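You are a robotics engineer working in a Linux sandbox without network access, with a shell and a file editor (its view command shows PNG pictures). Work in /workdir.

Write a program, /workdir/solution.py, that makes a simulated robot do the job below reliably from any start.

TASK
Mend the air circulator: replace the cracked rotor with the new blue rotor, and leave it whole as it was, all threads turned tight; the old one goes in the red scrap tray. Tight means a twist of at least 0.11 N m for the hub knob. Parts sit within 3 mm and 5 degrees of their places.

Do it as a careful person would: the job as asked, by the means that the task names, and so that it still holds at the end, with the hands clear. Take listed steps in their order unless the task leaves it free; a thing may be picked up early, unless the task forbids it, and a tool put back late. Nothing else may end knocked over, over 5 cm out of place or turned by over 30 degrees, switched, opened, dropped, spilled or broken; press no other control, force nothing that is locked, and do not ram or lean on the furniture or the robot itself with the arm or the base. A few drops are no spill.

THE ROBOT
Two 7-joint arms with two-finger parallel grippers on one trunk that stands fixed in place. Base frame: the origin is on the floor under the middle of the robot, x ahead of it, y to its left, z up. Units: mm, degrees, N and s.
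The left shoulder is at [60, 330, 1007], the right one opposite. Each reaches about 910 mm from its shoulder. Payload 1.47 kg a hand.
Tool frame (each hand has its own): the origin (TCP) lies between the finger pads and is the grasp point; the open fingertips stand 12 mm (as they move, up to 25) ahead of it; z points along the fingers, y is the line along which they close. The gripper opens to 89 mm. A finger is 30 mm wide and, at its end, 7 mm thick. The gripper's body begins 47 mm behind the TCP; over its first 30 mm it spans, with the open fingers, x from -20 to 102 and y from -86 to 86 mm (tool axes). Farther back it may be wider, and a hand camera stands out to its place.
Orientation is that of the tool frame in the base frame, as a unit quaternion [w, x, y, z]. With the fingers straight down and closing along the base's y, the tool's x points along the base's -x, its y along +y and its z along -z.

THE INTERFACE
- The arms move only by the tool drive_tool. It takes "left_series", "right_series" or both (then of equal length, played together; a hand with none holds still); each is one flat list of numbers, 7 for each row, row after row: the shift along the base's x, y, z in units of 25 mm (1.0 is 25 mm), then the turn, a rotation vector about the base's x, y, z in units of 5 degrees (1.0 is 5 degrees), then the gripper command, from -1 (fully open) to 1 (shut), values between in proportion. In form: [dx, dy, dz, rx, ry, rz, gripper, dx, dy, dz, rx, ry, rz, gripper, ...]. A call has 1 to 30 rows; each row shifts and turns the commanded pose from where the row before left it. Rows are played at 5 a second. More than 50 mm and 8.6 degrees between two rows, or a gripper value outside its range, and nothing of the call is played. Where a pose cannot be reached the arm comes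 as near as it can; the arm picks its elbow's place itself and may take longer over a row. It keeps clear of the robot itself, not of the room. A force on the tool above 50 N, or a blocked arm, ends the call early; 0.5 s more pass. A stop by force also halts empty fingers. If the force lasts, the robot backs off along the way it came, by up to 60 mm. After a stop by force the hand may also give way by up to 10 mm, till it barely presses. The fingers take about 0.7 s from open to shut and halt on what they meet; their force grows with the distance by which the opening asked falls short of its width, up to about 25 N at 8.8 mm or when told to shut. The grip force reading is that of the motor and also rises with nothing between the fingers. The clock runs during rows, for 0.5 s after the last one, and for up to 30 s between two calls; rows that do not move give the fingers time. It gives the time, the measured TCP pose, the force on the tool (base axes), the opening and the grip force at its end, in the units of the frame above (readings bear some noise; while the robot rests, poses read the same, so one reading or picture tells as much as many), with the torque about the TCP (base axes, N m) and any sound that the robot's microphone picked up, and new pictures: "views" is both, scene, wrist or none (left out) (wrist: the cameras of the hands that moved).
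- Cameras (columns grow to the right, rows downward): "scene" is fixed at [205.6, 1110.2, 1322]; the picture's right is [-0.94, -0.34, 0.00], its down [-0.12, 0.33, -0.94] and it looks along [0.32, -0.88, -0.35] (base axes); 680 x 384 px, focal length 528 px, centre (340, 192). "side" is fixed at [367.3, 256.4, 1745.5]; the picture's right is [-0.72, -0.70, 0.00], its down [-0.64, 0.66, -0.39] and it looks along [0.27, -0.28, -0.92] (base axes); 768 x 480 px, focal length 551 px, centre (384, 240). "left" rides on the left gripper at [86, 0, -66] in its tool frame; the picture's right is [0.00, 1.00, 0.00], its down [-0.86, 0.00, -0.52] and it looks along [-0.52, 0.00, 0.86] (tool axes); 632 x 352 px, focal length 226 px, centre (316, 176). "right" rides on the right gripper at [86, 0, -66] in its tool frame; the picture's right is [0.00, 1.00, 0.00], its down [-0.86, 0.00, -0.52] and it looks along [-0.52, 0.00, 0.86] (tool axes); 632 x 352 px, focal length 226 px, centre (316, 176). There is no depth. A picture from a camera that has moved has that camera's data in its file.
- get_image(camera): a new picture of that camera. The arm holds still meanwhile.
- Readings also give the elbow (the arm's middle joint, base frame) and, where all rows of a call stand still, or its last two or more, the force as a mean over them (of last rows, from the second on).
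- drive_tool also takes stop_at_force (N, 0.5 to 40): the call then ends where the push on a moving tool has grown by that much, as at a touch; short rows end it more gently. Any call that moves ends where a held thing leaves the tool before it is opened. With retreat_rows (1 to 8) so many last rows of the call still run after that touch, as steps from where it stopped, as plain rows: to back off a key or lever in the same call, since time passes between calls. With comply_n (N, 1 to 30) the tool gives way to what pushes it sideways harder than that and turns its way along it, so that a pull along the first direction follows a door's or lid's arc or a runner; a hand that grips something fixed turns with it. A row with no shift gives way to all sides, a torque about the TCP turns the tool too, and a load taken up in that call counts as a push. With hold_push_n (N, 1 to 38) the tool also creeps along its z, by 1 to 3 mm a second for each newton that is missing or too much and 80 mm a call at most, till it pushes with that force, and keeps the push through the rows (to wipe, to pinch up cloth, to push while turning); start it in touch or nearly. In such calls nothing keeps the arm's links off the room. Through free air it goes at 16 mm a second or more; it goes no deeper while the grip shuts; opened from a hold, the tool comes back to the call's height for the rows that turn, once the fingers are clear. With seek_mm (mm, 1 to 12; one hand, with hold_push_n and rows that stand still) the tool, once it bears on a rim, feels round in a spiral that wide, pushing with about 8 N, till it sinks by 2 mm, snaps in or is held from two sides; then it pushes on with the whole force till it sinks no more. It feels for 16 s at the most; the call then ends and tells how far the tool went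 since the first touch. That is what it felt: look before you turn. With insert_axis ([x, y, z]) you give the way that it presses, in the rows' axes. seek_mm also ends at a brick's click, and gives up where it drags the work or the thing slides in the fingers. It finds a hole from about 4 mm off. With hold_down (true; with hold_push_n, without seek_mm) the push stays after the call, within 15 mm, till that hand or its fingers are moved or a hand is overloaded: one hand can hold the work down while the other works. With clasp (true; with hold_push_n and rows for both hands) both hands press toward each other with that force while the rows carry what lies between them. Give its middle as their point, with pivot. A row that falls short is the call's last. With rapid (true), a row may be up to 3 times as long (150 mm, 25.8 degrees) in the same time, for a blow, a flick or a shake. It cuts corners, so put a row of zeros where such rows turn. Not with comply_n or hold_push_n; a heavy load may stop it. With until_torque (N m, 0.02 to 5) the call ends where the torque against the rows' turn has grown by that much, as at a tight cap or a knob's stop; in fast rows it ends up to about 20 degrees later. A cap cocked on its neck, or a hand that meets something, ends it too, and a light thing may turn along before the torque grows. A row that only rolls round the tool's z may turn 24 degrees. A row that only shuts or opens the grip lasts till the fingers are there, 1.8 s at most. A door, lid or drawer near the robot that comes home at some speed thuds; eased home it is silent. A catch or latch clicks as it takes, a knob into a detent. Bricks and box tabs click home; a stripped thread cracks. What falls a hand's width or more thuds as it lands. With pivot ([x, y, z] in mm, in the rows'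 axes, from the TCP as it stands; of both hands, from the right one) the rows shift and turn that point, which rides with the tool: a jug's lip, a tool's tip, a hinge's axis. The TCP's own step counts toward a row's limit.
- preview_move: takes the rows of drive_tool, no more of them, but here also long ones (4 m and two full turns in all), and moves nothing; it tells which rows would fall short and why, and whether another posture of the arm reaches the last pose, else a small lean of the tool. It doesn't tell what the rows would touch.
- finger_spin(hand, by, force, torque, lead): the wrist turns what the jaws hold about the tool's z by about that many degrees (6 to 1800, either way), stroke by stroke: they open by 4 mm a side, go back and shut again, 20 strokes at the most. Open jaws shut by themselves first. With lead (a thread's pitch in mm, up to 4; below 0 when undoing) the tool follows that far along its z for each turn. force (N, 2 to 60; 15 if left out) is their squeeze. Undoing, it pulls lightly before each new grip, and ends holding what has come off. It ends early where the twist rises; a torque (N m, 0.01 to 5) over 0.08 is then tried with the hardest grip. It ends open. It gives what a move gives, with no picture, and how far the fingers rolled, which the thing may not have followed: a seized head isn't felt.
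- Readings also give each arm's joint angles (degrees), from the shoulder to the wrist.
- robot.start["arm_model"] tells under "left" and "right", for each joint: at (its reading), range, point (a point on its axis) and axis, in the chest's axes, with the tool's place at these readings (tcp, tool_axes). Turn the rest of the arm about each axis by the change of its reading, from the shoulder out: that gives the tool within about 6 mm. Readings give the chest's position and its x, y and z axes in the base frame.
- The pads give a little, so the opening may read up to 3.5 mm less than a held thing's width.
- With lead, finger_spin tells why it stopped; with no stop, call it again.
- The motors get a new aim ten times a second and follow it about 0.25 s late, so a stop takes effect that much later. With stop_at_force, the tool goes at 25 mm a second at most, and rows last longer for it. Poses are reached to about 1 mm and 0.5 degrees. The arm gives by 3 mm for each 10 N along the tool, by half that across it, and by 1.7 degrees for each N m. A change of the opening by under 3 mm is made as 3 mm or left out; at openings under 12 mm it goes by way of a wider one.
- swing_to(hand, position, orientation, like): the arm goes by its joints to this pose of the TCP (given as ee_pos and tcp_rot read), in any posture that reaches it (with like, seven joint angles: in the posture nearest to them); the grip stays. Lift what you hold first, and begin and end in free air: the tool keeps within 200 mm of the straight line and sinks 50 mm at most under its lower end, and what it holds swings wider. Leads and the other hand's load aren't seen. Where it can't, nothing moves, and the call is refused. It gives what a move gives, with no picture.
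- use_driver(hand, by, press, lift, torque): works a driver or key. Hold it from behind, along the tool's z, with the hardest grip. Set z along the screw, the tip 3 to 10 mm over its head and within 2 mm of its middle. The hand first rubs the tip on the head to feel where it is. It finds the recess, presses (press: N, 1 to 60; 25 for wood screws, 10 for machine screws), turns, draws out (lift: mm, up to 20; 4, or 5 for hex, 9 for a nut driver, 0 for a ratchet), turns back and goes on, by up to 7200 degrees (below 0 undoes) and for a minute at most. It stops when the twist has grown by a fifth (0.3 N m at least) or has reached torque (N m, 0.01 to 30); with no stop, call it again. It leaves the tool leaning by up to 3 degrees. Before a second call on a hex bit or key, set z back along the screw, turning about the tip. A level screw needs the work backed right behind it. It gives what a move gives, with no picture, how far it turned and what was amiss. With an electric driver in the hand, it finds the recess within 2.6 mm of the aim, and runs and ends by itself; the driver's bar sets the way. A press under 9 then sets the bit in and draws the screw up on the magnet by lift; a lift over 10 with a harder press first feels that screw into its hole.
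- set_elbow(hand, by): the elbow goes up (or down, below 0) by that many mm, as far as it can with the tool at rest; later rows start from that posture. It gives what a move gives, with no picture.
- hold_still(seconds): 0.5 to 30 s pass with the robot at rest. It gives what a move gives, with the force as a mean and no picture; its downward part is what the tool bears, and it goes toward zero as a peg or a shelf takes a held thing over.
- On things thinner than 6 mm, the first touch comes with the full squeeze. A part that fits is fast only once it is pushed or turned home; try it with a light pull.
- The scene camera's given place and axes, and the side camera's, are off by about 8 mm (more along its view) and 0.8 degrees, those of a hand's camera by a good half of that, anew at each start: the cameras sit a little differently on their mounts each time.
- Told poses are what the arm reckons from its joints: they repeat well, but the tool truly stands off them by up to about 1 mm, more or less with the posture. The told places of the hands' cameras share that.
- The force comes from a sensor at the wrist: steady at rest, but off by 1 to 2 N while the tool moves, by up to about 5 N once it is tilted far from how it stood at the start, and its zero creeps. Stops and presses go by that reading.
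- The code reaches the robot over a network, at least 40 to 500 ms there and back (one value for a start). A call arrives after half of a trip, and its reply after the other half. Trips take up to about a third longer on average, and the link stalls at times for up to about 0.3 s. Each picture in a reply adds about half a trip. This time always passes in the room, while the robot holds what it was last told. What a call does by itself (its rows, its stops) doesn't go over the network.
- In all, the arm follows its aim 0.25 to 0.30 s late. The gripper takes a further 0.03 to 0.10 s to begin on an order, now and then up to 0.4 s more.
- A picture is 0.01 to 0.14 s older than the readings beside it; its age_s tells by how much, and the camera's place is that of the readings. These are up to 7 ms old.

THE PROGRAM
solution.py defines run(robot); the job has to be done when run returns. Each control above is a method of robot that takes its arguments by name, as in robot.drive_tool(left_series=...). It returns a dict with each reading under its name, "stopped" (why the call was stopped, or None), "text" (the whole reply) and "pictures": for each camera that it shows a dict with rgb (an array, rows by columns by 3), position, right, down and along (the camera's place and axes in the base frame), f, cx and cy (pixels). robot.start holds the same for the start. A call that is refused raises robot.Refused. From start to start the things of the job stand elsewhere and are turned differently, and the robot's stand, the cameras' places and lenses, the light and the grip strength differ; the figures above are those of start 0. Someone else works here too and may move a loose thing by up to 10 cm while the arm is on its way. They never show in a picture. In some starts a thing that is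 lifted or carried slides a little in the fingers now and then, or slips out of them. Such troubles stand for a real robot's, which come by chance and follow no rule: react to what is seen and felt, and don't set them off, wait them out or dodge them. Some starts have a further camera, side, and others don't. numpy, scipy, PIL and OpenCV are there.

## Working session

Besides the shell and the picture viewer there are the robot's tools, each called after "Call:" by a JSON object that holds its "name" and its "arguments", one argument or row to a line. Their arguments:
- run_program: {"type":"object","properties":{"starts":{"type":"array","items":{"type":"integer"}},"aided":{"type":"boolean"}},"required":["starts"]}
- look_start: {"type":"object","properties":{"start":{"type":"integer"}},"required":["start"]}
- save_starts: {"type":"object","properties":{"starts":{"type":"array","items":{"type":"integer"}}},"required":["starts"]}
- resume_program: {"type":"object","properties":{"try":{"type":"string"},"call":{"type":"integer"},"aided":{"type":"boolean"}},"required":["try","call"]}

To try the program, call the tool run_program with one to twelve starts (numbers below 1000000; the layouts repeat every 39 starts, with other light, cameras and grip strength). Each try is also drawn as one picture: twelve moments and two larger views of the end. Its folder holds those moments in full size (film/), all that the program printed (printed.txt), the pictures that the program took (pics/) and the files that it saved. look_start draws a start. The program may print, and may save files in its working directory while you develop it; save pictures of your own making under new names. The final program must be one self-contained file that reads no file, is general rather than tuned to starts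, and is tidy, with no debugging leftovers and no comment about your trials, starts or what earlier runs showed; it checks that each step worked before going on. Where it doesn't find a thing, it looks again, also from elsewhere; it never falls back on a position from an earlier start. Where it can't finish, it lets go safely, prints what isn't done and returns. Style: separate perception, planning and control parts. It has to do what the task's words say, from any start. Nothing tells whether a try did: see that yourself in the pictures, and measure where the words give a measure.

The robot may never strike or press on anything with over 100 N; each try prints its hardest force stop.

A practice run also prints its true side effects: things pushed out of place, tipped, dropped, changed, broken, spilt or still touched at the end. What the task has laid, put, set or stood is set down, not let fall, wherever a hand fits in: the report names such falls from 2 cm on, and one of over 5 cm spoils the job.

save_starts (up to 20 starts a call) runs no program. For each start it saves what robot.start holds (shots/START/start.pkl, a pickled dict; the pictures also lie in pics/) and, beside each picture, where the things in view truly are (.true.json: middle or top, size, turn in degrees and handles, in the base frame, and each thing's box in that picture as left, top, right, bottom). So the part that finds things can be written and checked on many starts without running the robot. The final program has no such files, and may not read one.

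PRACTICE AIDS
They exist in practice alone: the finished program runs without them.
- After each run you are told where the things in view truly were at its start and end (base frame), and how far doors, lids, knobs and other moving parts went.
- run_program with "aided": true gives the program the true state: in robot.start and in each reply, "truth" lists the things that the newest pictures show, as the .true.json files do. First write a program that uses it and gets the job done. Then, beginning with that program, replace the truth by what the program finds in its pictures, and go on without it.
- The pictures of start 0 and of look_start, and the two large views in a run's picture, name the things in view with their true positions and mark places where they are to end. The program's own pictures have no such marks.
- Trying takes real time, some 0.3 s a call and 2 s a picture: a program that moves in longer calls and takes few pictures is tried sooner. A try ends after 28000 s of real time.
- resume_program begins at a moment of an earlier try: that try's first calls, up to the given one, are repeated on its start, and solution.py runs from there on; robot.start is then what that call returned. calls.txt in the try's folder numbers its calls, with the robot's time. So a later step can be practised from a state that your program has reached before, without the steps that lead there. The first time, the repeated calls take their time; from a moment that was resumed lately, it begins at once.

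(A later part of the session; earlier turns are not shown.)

```bash
cd /workdir; sed -n 330,590p dev/src/c_plan.py; cat dev/src/d_ctrl.py
```

```text
        return frame.yaw + vec(60, 180, 300)
    if name in PEGS and frame.p[2] > room.board.p[2] + ROTOR_SEAT:   # along the lug
        return frame.yaw + vec(0, -6, 6, 180, 174, 186)
    return np.arange(0.0, 360, 15)


def way_to_grip(side, room, name, frame, pitch):
    """The best way to grip an upright part with this pitch."""
    places = [(frame, grip_on(name, frame, heading, pitch))
              for heading in headings_at(room, name, frame)]
    return best_way(side, room, name, places, rise_from(room, name, frame))


def holding(held, frame):
    """The pose in which a part that sits in the hand at `held` stands upright at `frame`."""
    axis = held.axes[:, 2]
    pose = Pose(ORIGIN, 0.0, angle_of([-axis[2], axis[0]]))
    pose = pose._replace(heading=frame.yaw - pose.frame.carry(held).yaw)
    return pose._replace(p=frame.p - pose.axes @ held.p)


def way_to_put(side, room, name, held, frame, period):
    """The best way to put a held part at `frame`, turned by any multiple of `period`;
    without a period, by any angle."""
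    if period:
        yaws = frame.yaw + np.arange(0, 360, period)
    else:
        yaws = headings_at(room, name, frame) - holding(held, upright(frame.p)).heading
    places = [(upright(frame.p, yaw), holding(held, upright(frame.p, yaw))) for yaw in yaws]
    return best_way(side, room, name, places, rise_from(room, name, frame))


# ======================================================================================
# Planning: who carries a part, and where it waits
# ======================================================================================

Carry = namedtuple("Carry", "cost side pitch")
Route = namedtuple("Route", "cost peg grips seat direct")   # a peg's next move toward its lug
DETOUR = 2.6   # from this cost on, a part is better put down and taken anew on its way


def pitches_for(name):
    """The pitches with which a part can be fitted: the knob is spun about the tool's axis."""
    return (0,) if name == "knob" else PITCHES


def all_pitches(name):
    """The pitches with which a part can be taken up to be set down again."""
    return PITCHES + ((-12, -20, 28) if name in LARGE else (-12, -24, 32, 45, 58))


def plan_carry(room, name, source, target, sides, pitches=PITCHES):
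    """The arm and pitch with which a part goes best from one place to another."""
    best = Carry(np.inf, None, None)
    for side, pitch in itertools.product(sides, pitches):
        cost = (pitch / 25) ** 2
        for frame in (target, source):
            if cost < best.cost:
                cost += way_to_grip(side, room, name, frame, pitch).cost
        if cost < best.cost:
            best = Carry(cost, side, pitch)
    return best


def free_spots(room, name, near, yaws):
    """Frames on the board with room for a part, each with a cost: the nearer and the
    roomier, the lower."""
    discs, footing = [(ORIGIN, PARTS[kind_of(name)].radius)], (50.0, 50.0)
    roomy = 100 if name == "knob" else 45
    if name == "guard":
        discs = [(ORIGIN, RIM_RADIUS)] + [(lug, LUG_RADIUS) for lug in LUGS]
        footing = (RIM_RADIUS + 4, 65.0)
    half = np.subtract(BOARD_HALF, footing)
    spots = room.board.point(list(itertools.product(np.linspace(-half[0], half[0], 11),
                                                    np.linspace(-half[1], half[1], 49), [0])))
    plan, found = cKDTree(room.points[:, :2]), []
    for yaw in yaws:
        gaps = np.min([plan.query((spots + turned(yaw) @ middle)[:, :2])[0] - radius
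                       for middle, radius in discs], axis=0)
        costs = norm(spots - near) / 400 + np.maximum(1 - gaps / roomy, 0) ** 2 + abs(yaw - yaws[0]) / 200
        found += [(cost, upright(spot, yaw)) for cost, spot in zip(costs[gaps > 10], spots[gaps > 10])]
    return sorted(found, key=lambda pair: pair[0])


def plan_spot(room, name, frame, sides, pitches=PITCHES, getting_there=lambda spot: 0.0):
    """A free spot for the part at `frame` to stand, from which each of these arms can take
    it again; or None. `getting_there` tells what it costs to bring the part to a spot."""
    def effort(side, spot):
        raised = upright(spot.p + 80 * UP)
        return min(pitch / 30 + strain(side, grip_on(name, raised, outward(side, spot.p), pitch))
                   for pitch in pitches)

    yaws = frame.yaw + (vec(0, -30, 30, 60) if name == "guard" else vec(0))
    spots = [(cost + sum(effort(side, spot) for side in sides), spot)
             for cost, spot in free_spots(room, name, frame.p, yaws)[:600]]
    best, least = None, np.inf
    for cost, spot in sorted(spots, key=lambda pair: pair[0])[:60]:
        for side in sides:
            if cost + 0.2 < least:
                cost += plan_carry(room, name, spot, spot, [side], pitches).cost / 2
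        if cost + 0.2 < least:
            cost += getting_there(spot)
        if cost + 0.2 < least:
            best, least = spot, cost
    return best


def peg_costs(side, room, peg, frame):
    """What it costs to hold an upright peg at `frame`, for each of the pitches."""
    return np.array([way_to_grip(side, room, peg, frame, pitch).cost + abs(pitch) / 120
                     for pitch in PEG_PITCHES])


def match_pegs(sources, targets):
    """Share the targets out among the sources, both given by their peg costs. Gives the
    index pairs that can do without a detour, the hardest first."""
    if not targets:
        return []
    costs = (np.array(sources)[:, None] + np.array(targets)).min(axis=2)
    pairs = zip(*linear_sum_assignment(np.minimum(costs, DETOUR)))
    return sorted((pair for pair in pairs if costs[pair] < DETOUR), key=lambda pair: -costs[pair])


# ======================================================================================
# Planning: parts that lie on their sides, or awry
# ======================================================================================

def lying_grip(name, frame, heading, pitch):
    """The pose that holds a lying part, with the fingers just off the board."""
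    part, pose = PARTS[kind_of(name)], Pose(frame.point(9.3 * UP), heading, pitch)
    tips = (2.2 + 15 * abs(np.sin(np.radians(pitch))) - part.radius) * UP
    return pose.shifted(tips - fingertip(part.width) * pose.axes[:, 2])


def raising_grip(name, frame):
    """The grip on a lying part from behind, with which the hand can stand it up."""
    return lying_grip(name, frame, foot_heading(frame), LYING_PITCH)


def way_to_raise(side, room, name, frame):
    return way_out(side, room, name, frame, raising_grip(name, frame), least_rise(name, frame))


def tilted_grips(name, frame, pitches):
    """The poses that hold a tilted part as if it stood upright, each with a cost."""
    base, headings = tipped(frame.p, foot_heading(frame), frame.tilt), (0, 180)
    if frame.tilt < 7:
        base, headings = upright(frame.p), range(0, 360, 15)
    grips = [(pitch, Pose.nearest(base.carry(grip_on(name, upright(ORIGIN), heading, pitch).frame)))
             for pitch in pitches for heading in headings]
    return [((pitch / 25) ** 2 + abs(grip.pitch) / 60, grip) for pitch, grip in grips]


def rescue_grips(name, frame):
    """The poses that hold a part however it lies, each with a cost. A small part that is
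    upside down is held so that the hand can lay it on its side."""
    if frame.tilt < 55 or name in LARGE:
        return tilted_grips(name, frame, all_pitches(name)) if frame.tilt < 90 else []
    if frame.tilt > 130:
        return tilted_grips(name, overturned(name, frame), [LYING_PITCH - 90])
    return [(0.0, raising_grip(name, frame))] + [
        (1.5 + abs(pitch) / 60, lying_grip(name, frame, foot_heading(frame) + turn, pitch))
        for turn in (0, 180) for pitch in (0, 15, -15, 30, -30, 45)]


def way_to_rescue(side, room, name, frame):
    """The best way to grip a part however it lies; if need be, a little higher than usual."""
    best, rise = NO_WAY, rise_from(room, name, frame)
    for higher, (cost, grip) in itertools.product((0, 3, 6), rescue_grips(name, frame)):
        cost += higher / 2
        way = way_out(side, room, name, frame, grip.raised(higher), rise, best.cost - cost)
        best = cheapest([best, way._replace(cost=way.cost + cost)])
    return best


def plan_bed(room, name, held, near, side):
    """A free spot where this arm can lay a held part and raise it again; or None."""
    best, least = None, 5.0
    for cost, spot in free_spots(room, name, near, [0])[:400:3]:
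        for turn in (-110, -80, -50, 50, 80, 110) if cost < least - 0.3 else ():
            bed = lying(name, spot.p, outward(side, spot.p) + turn)
            way = way_to_raise(side, room, name, bed)
            total = cost + way.cost
            if total < least:
                total += strain(side, way.high._replace(pitch=10)) + way_to_lay(side, room, name, held, bed).cost
            if total < least:
                best, least = bed, total
    return best


def way_to_lay(side, room, name, held, bed):
    """The way to lay a held part on its bed, as flat as the hand can tip it."""
    stand = holding(held, upright(ORIGIN)).pitch
    if abs(stand) > 44:   # it lies across the fingers already
        poses = [Pose(ORIGIN, foot_heading(bed) + 90 + 90 * np.sign(stand), stand - 90 * np.sign(stand))]
    else:
        poses = [Pose(ORIGIN, foot_heading(bed), min(stand + 90, LYING_PITCH))]
    places = []
    for pose in poses:
        frame = pose.frame.carry(held)
        fingers = pose.frame.point([(x, 0, fingertip(PARTS[kind_of(name)].width)) for x in (-15, 15)])
        low = min(frame.point(SHELLS[kind_of(name)])[:, 2].min(), fingers[:, 2].min() - 2)
        shift = vec(*(bed.p - frame.p)[:2], room.board.p[2] - low)
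        places.append((frame._replace(p=frame.p + shift), pose.shifted(shift)))
    return best_way(side, room, name, places, least_rise(name, bed))


# ======================================================================================
# Planning: travel, and where to look from
# ======================================================================================

def way_across(side, start, end, steady):
    """The poses between two high ones. The hand turns on the way or at one of the ends, as
    is easiest. If need be it passes nearer to the shoulder or, unless it has to keep its
    load `steady`, comes upright meanwhile."""
    def leanings(pose):
        pitches = () if steady or -1 < pose.pitch <= 40 else (10, 35) if pose.pitch > 0 else (10,)
        others = [unwound(side, pose._replace(pitch=pitch)) for pitch in pitches]
        return others + [pose] if pose.pitch > 40 else [pose] + others

    def vias(a, b):
        middle = a.toward(b, 0.5)
        inward = [middle.shifted(-by * bearing(outward(side, middle.p))) for by in (70, 140)]
        return [middle, b._replace(p=a.p), a._replace(p=b.p)] + inward

    def worst(path):
        path = [start, *path, end]
        return max(least, *(stresses(side, a.toward(b, share)).max()
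                            for a, b in zip(path, path[1:]) for share in (0.2, 0.4, 0.6, 0.8, 1)))

    end = unwound(side, end)
    least = max(0.8, stresses(side, start).max(), stresses(side, end).max())
    return min(([a, via, b] for a in leanings(start) for b in leanings(end) for via in vias(a, b)), key=worst)


PARKING = {"left": Pose(vec(380, 480, 1110), 0, 25), "right": Pose(vec(380, -450, 1110), 0, 25)}


def view_pose(side, room, target, distance, turn, pitch):
    """A pose whose camera sees `target` from about this far, above the fingers in the
    picture. `turn` is the heading, counted from the way out from the shoulder."""
    ahead = outward(side, target)
    best, least = None, np.inf
    for back, nearer, less in itertools.product((0, 30, 60, 100), (0, 35, 70, 105, -40, -80),
                                                (1, 0.85, 0.7)):
        cost = back / 100 + abs(nearer) / 120 + (1 - less) * 2
        if cost >= least:
            continue
        pose = Pose(target, ahead + turn * less, pitch)
        sight = Pose(target, pose.heading, pitch - CAMERA_LEAN + 6).axes[:, 2]
        pose = pose.shifted(-(distance + back) * sight - pose.axes @ CAMERA_AT
                            - nearer * bearing(ahead))
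        cost += strain(side, pose)
        above = pose.at_height(max(pose.p[2], room.cruising_height()))
        if cost < least and strain(side, above) < np.inf and all(
                room.gap(pose.toward(above, share), OPEN) > 15 for share in (0, 0.33, 0.67)):
            best, least = unwound(side, pose), cost
    return best


# ======================================================================================
# Control: one arm
# ======================================================================================

ELBOW_UP = [0, 0, 0, 100, 0, 80, 0]


class Arm:
    """Moves one hand to poses, and keeps its latest readings."""

    def __init__(self, robot, side):
        self.robot, self.side = robot, side
        self.camera = Camera()
        self.reply = robot.start
        self.opening = self.width
        self.load = None   # the part that it carries
        self.held = None   # that part's frame in the hand
        self.way = None    # the way by which it came down to a grip
        self.heard = ""    # the sounds of its calls
        self.adopt()

    def reading(self, name):
        return np.array(self.reply[f"{self.side}_{name}"], float)

    @property
    def frame(self):
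        w, x, y, z = self.reading("tcp_rot")
        return Frame(self.reading("ee_pos"), Rotation.from_quat([x, y, z, w]).as_matrix())

    @property
    def width(self):
        return float(self.reading("width"))

    def adopt(self):
        """Take the measured pose as the commanded one. The last joint tells how its heading
        is to be counted."""
        self.aim = self.frame
        pose = Pose.nearest(self.aim)
        roll = self.reading("joint angles")[-1] * (1 if self.side == "right" else -1)
        self.pose = pose._replace(heading=wrap(pose.heading, outward(self.side, pose.p) - roll))

    def call(self, name, **arguments):
        try:
            self.reply = getattr(self.robot, name)(**arguments)
        except self.robot.Refused as refusal:
            self.adopt()
            raise Trouble(f"{name} was refused: {refusal}") from refusal
        self.heard += "".join(line for line in self.reply["text"].splitlines() if line.startswith("heard"))
        return self.reply["stopped"] or ""

    def look(self):
        picture = self.robot.get_image(camera=self.side)["pictures"][self.side]
        return View(picture, self.camera, self.frame, self.width)

    def swing(self, pose):
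        x, y, z, w = Rotation.from_matrix(pose.axes).as_quat()
        stopped = self.call("swing_to", hand=self.side, position=pose.p.tolist(),
                            orientation=[w, x, y, z], like=ELBOW_UP)
        self.adopt()
        if stopped:
            raise Trouble(stopped)

    def rows_through(self, poses, pace):
        """The rows that lead through these poses; the last becomes the commanded pose."""
        rows = []
        for pose in poses:
            if abs(pose.heading - self.pose.heading) > 30:
                pose = unwound(self.side, pose)
            if norm(pose.p - self.aim.p) < 0.05 and pose[1:] == self.pose[1:]:
                continue
            start = self.aim
            slack = rotation_vector(start.axes @ self.pose.axes.T)
            turn = norm(np.subtract(pose[1:], self.pose[1:])) + norm(slack)
            count = int(np.ceil(max(norm(pose.p - start.p) / pace, turn / 8, 1)))
            for share in np.arange(1, count + 1) / count:
                axes = rotation(slack * (1 - share)) @ self.pose.toward(pose, share).axes
                step = Frame(start.p + share * (pose.p - start.p), axes)
                rows.append([*(step.p - self.aim.p) / 25,
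                             *rotation_vector(step.axes @ self.aim.axes.T) / 5])
                self.aim = step
            self.pose = pose
        return rows

    def drive(self, poses=(), opening=None, rest=0, pace=35.0, **options):
        """Go through poses, then rest for some rows. Tells whether a touch ended it."""
        if opening is not None:
            self.opening = opening
        grip = float(np.clip(1 - 2 * self.opening / OPEN, -1, 1))
        rows, stopped = self.rows_through(poses, pace) + [[0.0] * 6] * rest, ""
        for first in range(0, len(rows), 30):
            series = [float(x) for row in rows[first:first + 30] for x in (*row, grip)]
            stopped = self.call("drive_tool", **{f"{self.side}_series": series}, **options)
            if stopped:
                break
        if stopped or "comply_n" in options or "hold_push_n" in options:
            self.adopt()
        if "left the tool" in stopped:
            raise Slipped(f"the {self.side} hand lost what it held")
        if stopped and "as much as was asked" not in stopped and "seek_mm" not in options:
            raise Trouble(stopped)
        return bool(stopped)

    def move(self, *poses, opening=None, within=2.0):
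        """Go through free air, and make up for what the arm is off at the end."""
        self.drive(poses, opening, rest=2)
        for _ in range(2):
            if norm(self.frame.p - self.aim.p) > within or "out of reach" in self.reply["text"]:
                self.adopt()
                self.drive(poses[-1:], rest=2)
        off = self.frame.p - self.aim.p
        if norm(off) > 4 or norm(rotation_vector(self.frame.axes @ self.aim.axes.T)) > 3:
            self.adopt()
            raise Trouble(f"the {self.side} arm does not get to its pose")
        self.aim = self.aim._replace(p=self.aim.p + 0.3 * off)

    def lower(self, pose, force=4.0):
        """Go to a pose by feel, slowly toward the end. Tells whether it touched on the way."""
        rest = norm(pose.p - self.pose.p)
        marks = [*np.arange(rest - 5, 14, -5), *np.arange(min(rest, 14) - 1.75, 0, -1.75), 0]
        return self.drive([pose.toward(self.pose, mark / max(rest, 1e-6)) for mark in marks],
                          stop_at_force=force)

    def press(self, force, *poses, rest=8, **options):
        """Push straight down with this force."""
        self.drive(poses, rest=rest, hold_push_n=force, insert_axis=[0, 0, -1], **options)

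    def press_home(self, force):
        """Press, yielding sideways, and ease off again."""
        self.press(force, comply_n=2)
        if force > 10:
            self.press(2, rest=4, comply_n=2)

    def tug(self):
        """Pull lightly at the gripped part. Tells whether it is fast."""
        return self.drive([self.pose.raised(5)], pace=1.0, stop_at_force=3)

    def shut(self):
        self.drive(opening=0.0, rest=2)
        self.adopt()

    def open(self, opening):
        self.drive(opening=opening, rest=2)

    def spin(self, by, **options):
        """Turn the held knob along its thread. Gives why that ended, and the turn made."""
        stopped = self.call("finger_spin", hand=self.side, by=by, force=25,
                            lead=float(np.copysign(THREAD_PITCH, by)), **options)
        self.adopt()
        self.opening = 0.0 if self.width < PARTS["knob"].width + 3 else self.width
        return stopped, float(self.reply["fingers rolled"])

    def back_out(self):
        """Leave by the way it came."""
        if self.way:
            here = self.pose
            points = (here.at_height(self.way.free.p[2]).p, self.way.aside.p, self.way.high.p)
            self.drive([here._replace(p=vec(x, y, max(z, here.p[2]))) for x, y, z in points], pace=20.0)
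            self.way = None

    def travel(self, room, *poses, opening=None):
        """Go over the top of everything to the first pose, and on through the others."""
        self.back_out()
        depth = self.frame.p[2] - bounds(self.load, self.frame.carry(self.held))[0][2] if self.load else 0
        level = room.cruising_height(depth)
        start, end = (pose.at_height(max(pose.p[2], level)) for pose in (self.pose, poses[0]))
        self.move(start, *way_across(self.side, start, end, self.load in LARGE), end, *poses, opening=opening)
```

```bash
cd /workdir; cat dev/src/e_skill.py
```

```text
# ======================================================================================
# Control: finding, taking and putting things
# ======================================================================================

SURVEY = [("right", Pose(vec(430, -250, 1130), 0, 35)), ("left", Pose(vec(380, 380, 1130), 0, 35)),
          ("right", Pose(vec(430, -50, 1130), 0, 35))]
SURVEY_SHIFTS = (vec(0, 0, 0), vec(-60, -70, 0), vec(50, 40, -30))
ROUND_ABOUT = ((0, 28), (75, 10), (145, 5), (-75, 10), (-145, 5))   # turns and pitches
LIGHT_PUSH = 8.0   # N that seat a loose part


def best_of(fits, share=0.33):
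    """The frame of the best sound fit; or None."""
    fits = [found for found in fits if sound(found, share)]
    return max(fits, key=weight).frame if fits else None


class Hands:
    """Both arms at the bench. One works at a time, the other waits out of its way."""

    def __init__(self, robot):
        self.arms = {side: Arm(robot, side) for side in SHOULDERS}
        self.bench = None
        self.survey_shifts = itertools.cycle(SURVEY_SHIFTS)

    # ---------------------------------------------------------------- getting started

    def survey(self):
        """Find the board and what stands on it. Gives the side of the arm that is to work at
        the circulator; its camera is calibrated."""
        far_views = self.look_from_afar()
        bench, guard = self.bench, self.bench.frames()["guard"]
        sides = [side for side in ("right", "left")   # sockets and free room are on the right
                 if plan_carry(bench.room("guard"), "guard", guard, guard, [side]).side]
        if not sides:
            raise Trouble("the circulator is out of reach")
        arm = self.use(sides[0])
        own = [view for view in far_views if view.camera is arm.camera]
        near = list(self.views_round(arm, bench.fan.point(SHAFT_TOP * UP), 230))
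        others = own + self.place_sockets(arm, near + own)
        self.calibrate_at_fan(arm, near, others, 15)
        bench.board = bench.on_board(fit(own[-1], PIECES["board"], bench.board, 15).frame)
        for name in ("new rotor", "tray"):
            frames = (best_of(found for view in views for found in find_loose(view, name, bench.board, 0))
                      for views in (own, far_views))
            frame = next(filter(None, frames), None)
            if frame:
                bench.loose[name] = bench.on_board(frame)
            else:
                bench.astray.add(name)
        self.feel_board(arm)
        self.calibrate_at_fan(arm, near, others, 0.1)
        return arm.side

    def look_from_afar(self):
        """Place board and circulator roughly, from high up. Gives the pictures."""
        shift, views = next(self.survey_shifts), []
        for side, pose in SURVEY:
            self.arms[side].swing(pose.shifted(shift))
            views.append(self.arms[side].look())
        board = find_board(views)
        if not board:
            raise Trouble("the job board is not in sight")
        for view in views:
            view.balance(board)
        board = fit(views[-1], PIECES["board"], board, 15, vec(20, 20, 20, 0.02, 0.02, 5)).frame
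        bench = Bench(board, None)
        bench.fan = best_of((found for view in views for found in find_fan(view, bench.fitted, board, 0)), 0.2)
        if not bench.fan:
            raise Trouble("the circulator is not in sight")
        self.bench = bench
        return views

    def views_round(self, arm, target, distance):
        room = self.bench.room()
        for turn, pitch in ROUND_ABOUT:
            pose = view_pose(arm.side, room, target, distance, turn, pitch)
            if pose:
                arm.travel(room, pose, opening=OPEN)
                yield arm.look()

    def place_sockets(self, arm, views):
        """Find the peg sockets. Gives the further pictures that this took."""
        bench, further = self.bench, []
        row = find_sockets(views, bench.board)
        if not row:   # the circulator may hide them: look from the board's near edge
            edge = bench.board.point((30 - BOARD_HALF[0], bench.board.local(bench.fan.p)[1], 0))
            further = list(self.views_round(arm, edge, 300))
            row = find_sockets(views + further, bench.board)
        if row:
            bench.put_sockets(row)
        return further

    def calibrate_at_fan(self, arm, near, others, height_spread):
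        """Calibrate a camera on the circulator and the sockets, and so place these exactly."""
        bench = self.bench
        things = [(fan_pieces(bench.fitted), bench.on_board(bench.fan))]
        if "middle socket" in bench.loose:
            things.append((PIECES["sockets"], bench.loose["middle socket"]))
        sightings = [(view, index) for index in range(len(things)) for view in near + others]
        frames, shares = calibrate(arm.camera, sightings, things, height_spread)
        if len(near) < 3 or np.median(shares[:len(near)]) < 0.35:
            raise Trouble("the pictures of the circulator do not agree")
        arm.camera.calibrated, bench.fan = True, frames[0]
        bench.level(bench.fan.p[2])
        for row in frames[1:]:
            bench.put_sockets(row)

    def feel_board(self, arm):
        """Correct the height of the board by a light touch of the fingertips."""
        bench, room, opening = self.bench, self.bench.room(), PARTS["knob"].opening
        spot = plan_spot(room, "knob", bench.fan, [arm.side], [0])
        if not spot:
            return
        way = way_to_grip(arm.side, room, "knob", spot, 0)
        arm.travel(room, way.high, way.aside, way.free, opening=opening)
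        arm.way, touching = way, way.grip.at_height(spot.p[2] + fingertip(opening))
        if arm.lower(touching.raised(-6), 2.0):
            arm.press(3, rest=5)
            off = arm.frame.p[2] - touching.p[2]
            bench.level(spot.p[2] + off * (abs(off) < 4))
        arm.back_out()

    def calibrate_at(self, arm, name):
        frame = self.bench.frames()[name]
        views = list(self.views_round(arm, frame.point(25 * UP), 190))
        frames, shares = calibrate(arm.camera, [(view, 0) for view in views], [(pieces_of(name), frame)], 0.3)
        if len(views) < 3 or np.median(shares) < 0.35:
            arm.camera.mount = np.zeros(6)
            self.bench.astray.add(name)
            raise Trouble(f"the pictures of the {name} do not agree")
        arm.camera.calibrated = True
        if name in self.bench.loose:
            self.bench.loose[name] = frames[0]

    def use(self, side):
        """The arm on this side, with the other one parked."""
        for arm in self.arms.values():
            if arm.side != side:
                self.park(arm)
        return self.arms[side]

    def park(self, arm):
        if norm(arm.pose.p - PARKING[arm.side].p) > 20:
            arm.travel(self.bench.room(), PARKING[arm.side])

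    # ---------------------------------------------------------------- seeing

    def see(self, view, name, reach=5.0):
        """Correct where a thing is from a picture; it has to be about where it was."""
        bench = self.bench
        if name in bench.fitted or name == "motor":
            found = fit(view, fan_pieces(bench.fitted), bench.fan, reach)
            if sound(found, 0.4):   # from close by, the guard's wires hide too much of it
                bench.fan = bench.on_board(found.frame)
            elif not sound(found, 0.15):
                bench.astray.add("motor")
                raise Trouble("the circulator is not where it was")
            if name in ("motor", "guard") + PEGS:
                return bench.frames()[name]
            reach = 2.5
        frame = bench.frames()[name]
        in_socket = name in PEGS and frame.tilt < 45 and name not in bench.awry
        found = (fit(view, pieces_of(name)[:1], frame, 2.0, WELL_KNOWN) if in_socket
                 else fit_near(view, pieces_of(name), frame, reach))
        if not sound(found):
            if in_socket or name in bench.awry:   # it may be half hidden: the grip will tell
                return frame
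            bench.astray.add(name)
            raise Trouble(f"the {name} is not where it was")
        seen = Frame(vec(*found.frame.p[:2], frame.p[2]), found.frame.axes)
        if name in bench.loose:
            bench.loose[name] = seen
        return seen

    def see_held(self, arm):
        """Look how the load sits in the hand. Gives the picture, with the load left out."""
        view = arm.look()
        found = fit_held(view, arm.load, arm.held)
        if sound(found, 0.33 if arm.load in LARGE else 0.5):
            arm.held = view.tool.relate(found.frame)
        view.cover(view.tool.carry(arm.held).point(SHELLS[kind_of(arm.load)]))
        return view

    def lookouts(self, near, first_distance=260):
        """Pictures from above `near`, then over the whole board and from all round."""
        board = self.bench.board
        targets = [(near, first_distance, 0, 28)]
        targets += [(board.point((0, y, 0)), 380, 0, 30) for y in (-260, 0, 260)]
        targets += [(target, 280, turn, 0) for target in (near, self.bench.fan.p) for turn in (80, -80, 150, -150)]
        for target, distance, turn, pitch in targets:
            sides = sorted(self.arms, key=lambda side: norm(target - SHOULDERS[side])
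                           + 250 * (not self.arms[side].camera.calibrated))
            for side in sides:
                room = self.bench.room()
                pose = None if self.arms[side].load else view_pose(side, room, target, distance, turn, pitch)
                if pose:
                    arm = self.use(side)
                    arm.travel(room, pose, opening=OPEN)
                    yield arm.look()
                    break

    def scan_board(self, name):
        """Look for a thing that should stand where it was, or else on the board."""
        bench = self.bench
        last = bench.frames().get(name, bench.board)
        for view in self.lookouts(last.p):
            if name == "motor":
                frame = best_of(find_fan(view, bench.fitted, bench.board, last.yaw))
                bench.fan = bench.on_board(frame or bench.fan)
            elif name in bench.fitted:
                frame = best_of([fit(view, pieces_of(name), last)])
            else:
                frame = best_of(found for found in find_loose(view, name, bench.board, last.yaw)
                                if bench.vacant(name, found.frame.point(core_of(name))))
                if frame:
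                    bench.loose[name] = bench.on_board(frame)
            if frame:
                return True
        return False

    def track_down(self, name):
        """Look from all round for a part that may lie any way, also on top of others."""
        bench = self.bench
        last = bench.frames().get(name, bench.fan)
        places = [bench.on_board(last).p, bench.fan.p] + [bench.board.point((0, y, 0)) for y in (-280, 0, 280)]
        for place in places:
            arms = [arm for arm in self.arms.values() if arm.camera.calibrated and not arm.load]
            for arm in sorted(arms, key=lambda arm: norm(place - SHOULDERS[arm.side]))[:1]:
                views = list(self.views_round(self.use(arm.side), place + 50 * UP, 260))
                if len(views) < GOOD_VIEWS:
                    continue
                frame = best_of(find_fallen(views, name, place, lambda points: bench.vacant(name, points)))
                if frame:
                    period = PARTS[kind_of(name)].period or 1
                    turn = wrap(frame.yaw, last.yaw, period) - frame.yaw
                    bench.settle(name, frame.carry(upright(ORIGIN, turn)))
                    return True
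        return False

    def search(self, name):
        """Look for a thing that has gone astray."""
        standing = name not in self.bench.awry and name not in PEGS
        if not (standing and self.scan_board(name) or kind_of(name) in PARTS and self.track_down(name)):
            raise Trouble(f"the {name} is nowhere to be seen")
        self.bench.astray.remove(name)

    def lose(self, arm, name):
        """Note that a part has fallen. Till it is found, the hands keep clear of the highest
        place on which it can have landed."""
        bench, frame = self.bench, arm.frame.carry(arm.held)
        bench.remove(name)
        bench.loose[name] = upright(vec(*frame.p[:2], min(frame.p[2], bench.fan.p[2] + SHAFT_TOP)), frame.yaw)
        bench.astray.add(name)
        bench.awry.add(name)
        arm.load = None

    def recover(self):
        """After a trouble: note what a hand has lost, and take the hands out of the work."""
        for arm in self.arms.values():
            if arm.load and arm.width < PARTS[kind_of(arm.load)].width / 2:
                self.lose(arm, arm.load)
            if not arm.load and arm.opening == 0:
                arm.open(max(arm.width + 12, 30))
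            arm.back_out()

    # ---------------------------------------------------------------- taking

    def carrier(self, name):
        return next((arm for arm in self.arms.values() if arm.load == name), None)

    def grasp(self, arm, name, way):
        """Come down this way, look once more, and shut the fingers on a part."""
        if not way.grip:
            raise Trouble(f"the {arm.side} hand cannot get at the {name}")
        part, room, planned = PARTS[kind_of(name)], self.bench.room(), self.bench.frames()[name]
        over = least_rise(name, planned)
        arm.travel(room, way.high, way.aside, opening=part.opening)
        arm.way = way
        if arm.drive([way.free, way.grip.raised(over)], pace=5.0, stop_at_force=8):
            self.bench.astray.add(name)
            raise Trouble(f"something is in the way of the hand at the {name}")
        seen = self.see(arm.look(), name, 8)
        arm.way = way = way.shifted(seen.p - planned.p)
        arm.move(way.grip.raised(over))
        if arm.drive([way.grip], pace=4.0, stop_at_force=5):
            self.bench.astray.add(name)
            raise Trouble(f"the fingers have come down on something at the {name}")
        before = arm.frame
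        arm.shut()
        if name in PEGS and 1.2 < arm.width - part.width < 8:   # the fingers have its seat, too
            arm.open(part.opening)
            arm.move(arm.pose.raised(2.5))
            arm.shut()
        if abs(arm.width - part.width) > 3:
            self.bench.astray.add(name)
            raise Trouble(f"the fingers have not got the {name}")
        held = before.relate(seen)
        arm.held = held._replace(p=held.p - vec(0, held.point(part.height / 2 * UP)[1], 0))

    def lift(self, arm, name):
        """Draw the gripped part straight up till it is free."""
        start, stuck = arm.pose, False
        try:
            free = start.raised(max(arm.way.free.p[2] - start.p[2], 8))
            stuck = arm.drive([free], pace=5.0, stop_at_force=16)
        finally:
            if not stuck:
                self.bench.remove(name)
                arm.load = name
        if stuck:
            arm.lower(start)
            raise Trouble(f"the {name} does not come free")

    def pick_up(self, name, side, plan, *options):
        """Take up a part by the way that the planner `plan` gives."""
        arm = self.use(side)
        if not arm.camera.calibrated:
            self.calibrate_at(arm, name)
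        self.grasp(arm, name, plan(side, self.bench.room(name), name, self.bench.frames()[name], *options))
        self.lift(arm, name)
        return arm

    def take(self, name, side, pitch):
        """Take up a part so that, with the part upright, the hand has this pitch."""
        if self.bench.frames()[name].tilt > 45:
            return self.pick_up(name, side, way_to_raise)
        return self.pick_up(name, side, way_to_grip, pitch)

    # ---------------------------------------------------------------- putting

    def arrive(self, arm, way):
        """Bring the load down this way, as far as `aside`."""
        if not way.grip:
            raise Trouble(f"the {arm.side} hand cannot get the {arm.load} to its place")
        self.use(arm.side).travel(self.bench.room(), way.high, way.aside)
        arm.way = way

    def let_go(self, arm, name, place, fitted=False):
        """Open the hand on a part that is at `place`, or fitted at that seat."""
        (self.bench.fitted if fitted else self.bench.loose)[name] = place
        arm.load = None
        arm.open(PARTS[kind_of(name)].opening)
        arm.move(arm.pose.raised(26))

    def set_down(self, arm, spot):
        """Stand the load on the board or in the tray."""
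        bench, name = self.bench, arm.load
        way = way_to_put(arm.side, bench.room(), name, arm.held, spot, 360 if name == "guard" else None)
        self.arrive(arm, way)
        yaw = way.grip.frame.carry(arm.held).yaw
        view = self.see_held(arm)
        if spot.p[2] > bench.board.p[2] + TRAY_FLOOR / 2:
            self.see(view, "tray", 12)
            spot = bench.tray_floor()
        spot = upright(spot.p, yaw)
        pose = self.hover(arm, spot)
        if not arm.lower(pose.raised(-8), 3.0) or arm.pose.p[2] > pose.p[2] + 8:
            bench.astray |= {"knob", *LARGE} & set(bench.loose)
            raise Trouble(f"the {name} does not come to stand")
        self.let_go(arm, name, spot)
        self.see(arm.look(), name)

    def lay_down(self, arm, bed):
        """Lay the load on its side, and look where it has come to rest."""
        name = arm.load
        way = way_to_lay(arm.side, self.bench.room(), name, arm.held, bed)
        self.arrive(arm, way)
        arm.move(way.free)
        if not arm.lower(way.grip.raised(-8), 3.0):
            raise Trouble(f"the {name} does not come down on the board")
        self.bench.astray.add(name)
        self.bench.awry.add(name)
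        self.let_go(arm, name, bed)
        self.search(name)

    def hover(self, arm, target):
        """Bring the load straight over `target`. Gives the pose that has it there."""
        pose = holding(arm.held, target)
        arm.way = way = arm.way.shifted(pose.p - arm.way.grip.p)
        arm.move(pose.shifted(way.free.p - way.grip.p))
        return pose

    def line_up(self, arm, seat, period):
        """Bring the load over a seat on the circulator. Gives the pose that seats it."""
        bench, name = self.bench, arm.load
        way = way_to_put(arm.side, bench.room(), name, arm.held, bench.fan.carry(seat), period)
        self.arrive(arm, way)
        turn = way.grip.frame.carry(arm.held).yaw - bench.fan.yaw
        view = self.see_held(arm)
        if name != "guard":   # the guard hides the motor
            self.see(view, "motor")
        return self.hover(arm, upright(bench.fan.carry(seat).p, bench.fan.yaw + turn))

    def insert(self, arm, pose, entry, force=LIGHT_PUSH):
        """Feed the load into or onto its seat, which it meets `entry` mm above `pose`.
        Gives how many mm short of it the load is left."""
        def short():
            return arm.frame.p[2] - pose.p[2]

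        arm.move(pose.raised(min(entry + 5, arm.pose.p[2] - pose.p[2])), within=1.0)
        touched = arm.drive([pose.raised(-4)], pace=2.0, stop_at_force=4)
        if touched and short() > entry / 2:
            arm.press(LIGHT_PUSH, seek_mm=4)
        if short() < entry - 2 and (touched and short() > 1.0 or force > 10):
            arm.press_home(force)
        return short()

    def stand_in_socket(self, arm, socket):
        name, room = arm.load, self.bench.room()
        way = way_to_put(arm.side, room, name, arm.held, socket, None)
        self.arrive(arm, way)
        yaw = way.grip.frame.carry(arm.held).yaw
        found = fit(self.see_held(arm), PIECES["socket"], upright(socket.p - SOCKET_HEIGHT * UP), 4, WELL_KNOWN)
        socket = upright(vec(*(found.frame if sound(found, 0.5) else socket).p[:2], socket.p[2]), yaw)
        if self.insert(arm, self.hover(arm, socket), PEG_SHANK) > 6:
            raise Trouble(f"the {name} does not go into the socket")
        self.let_go(arm, name, upright(vec(*arm.frame.carry(arm.held).p[:2], socket.p[2]), yaw))
```

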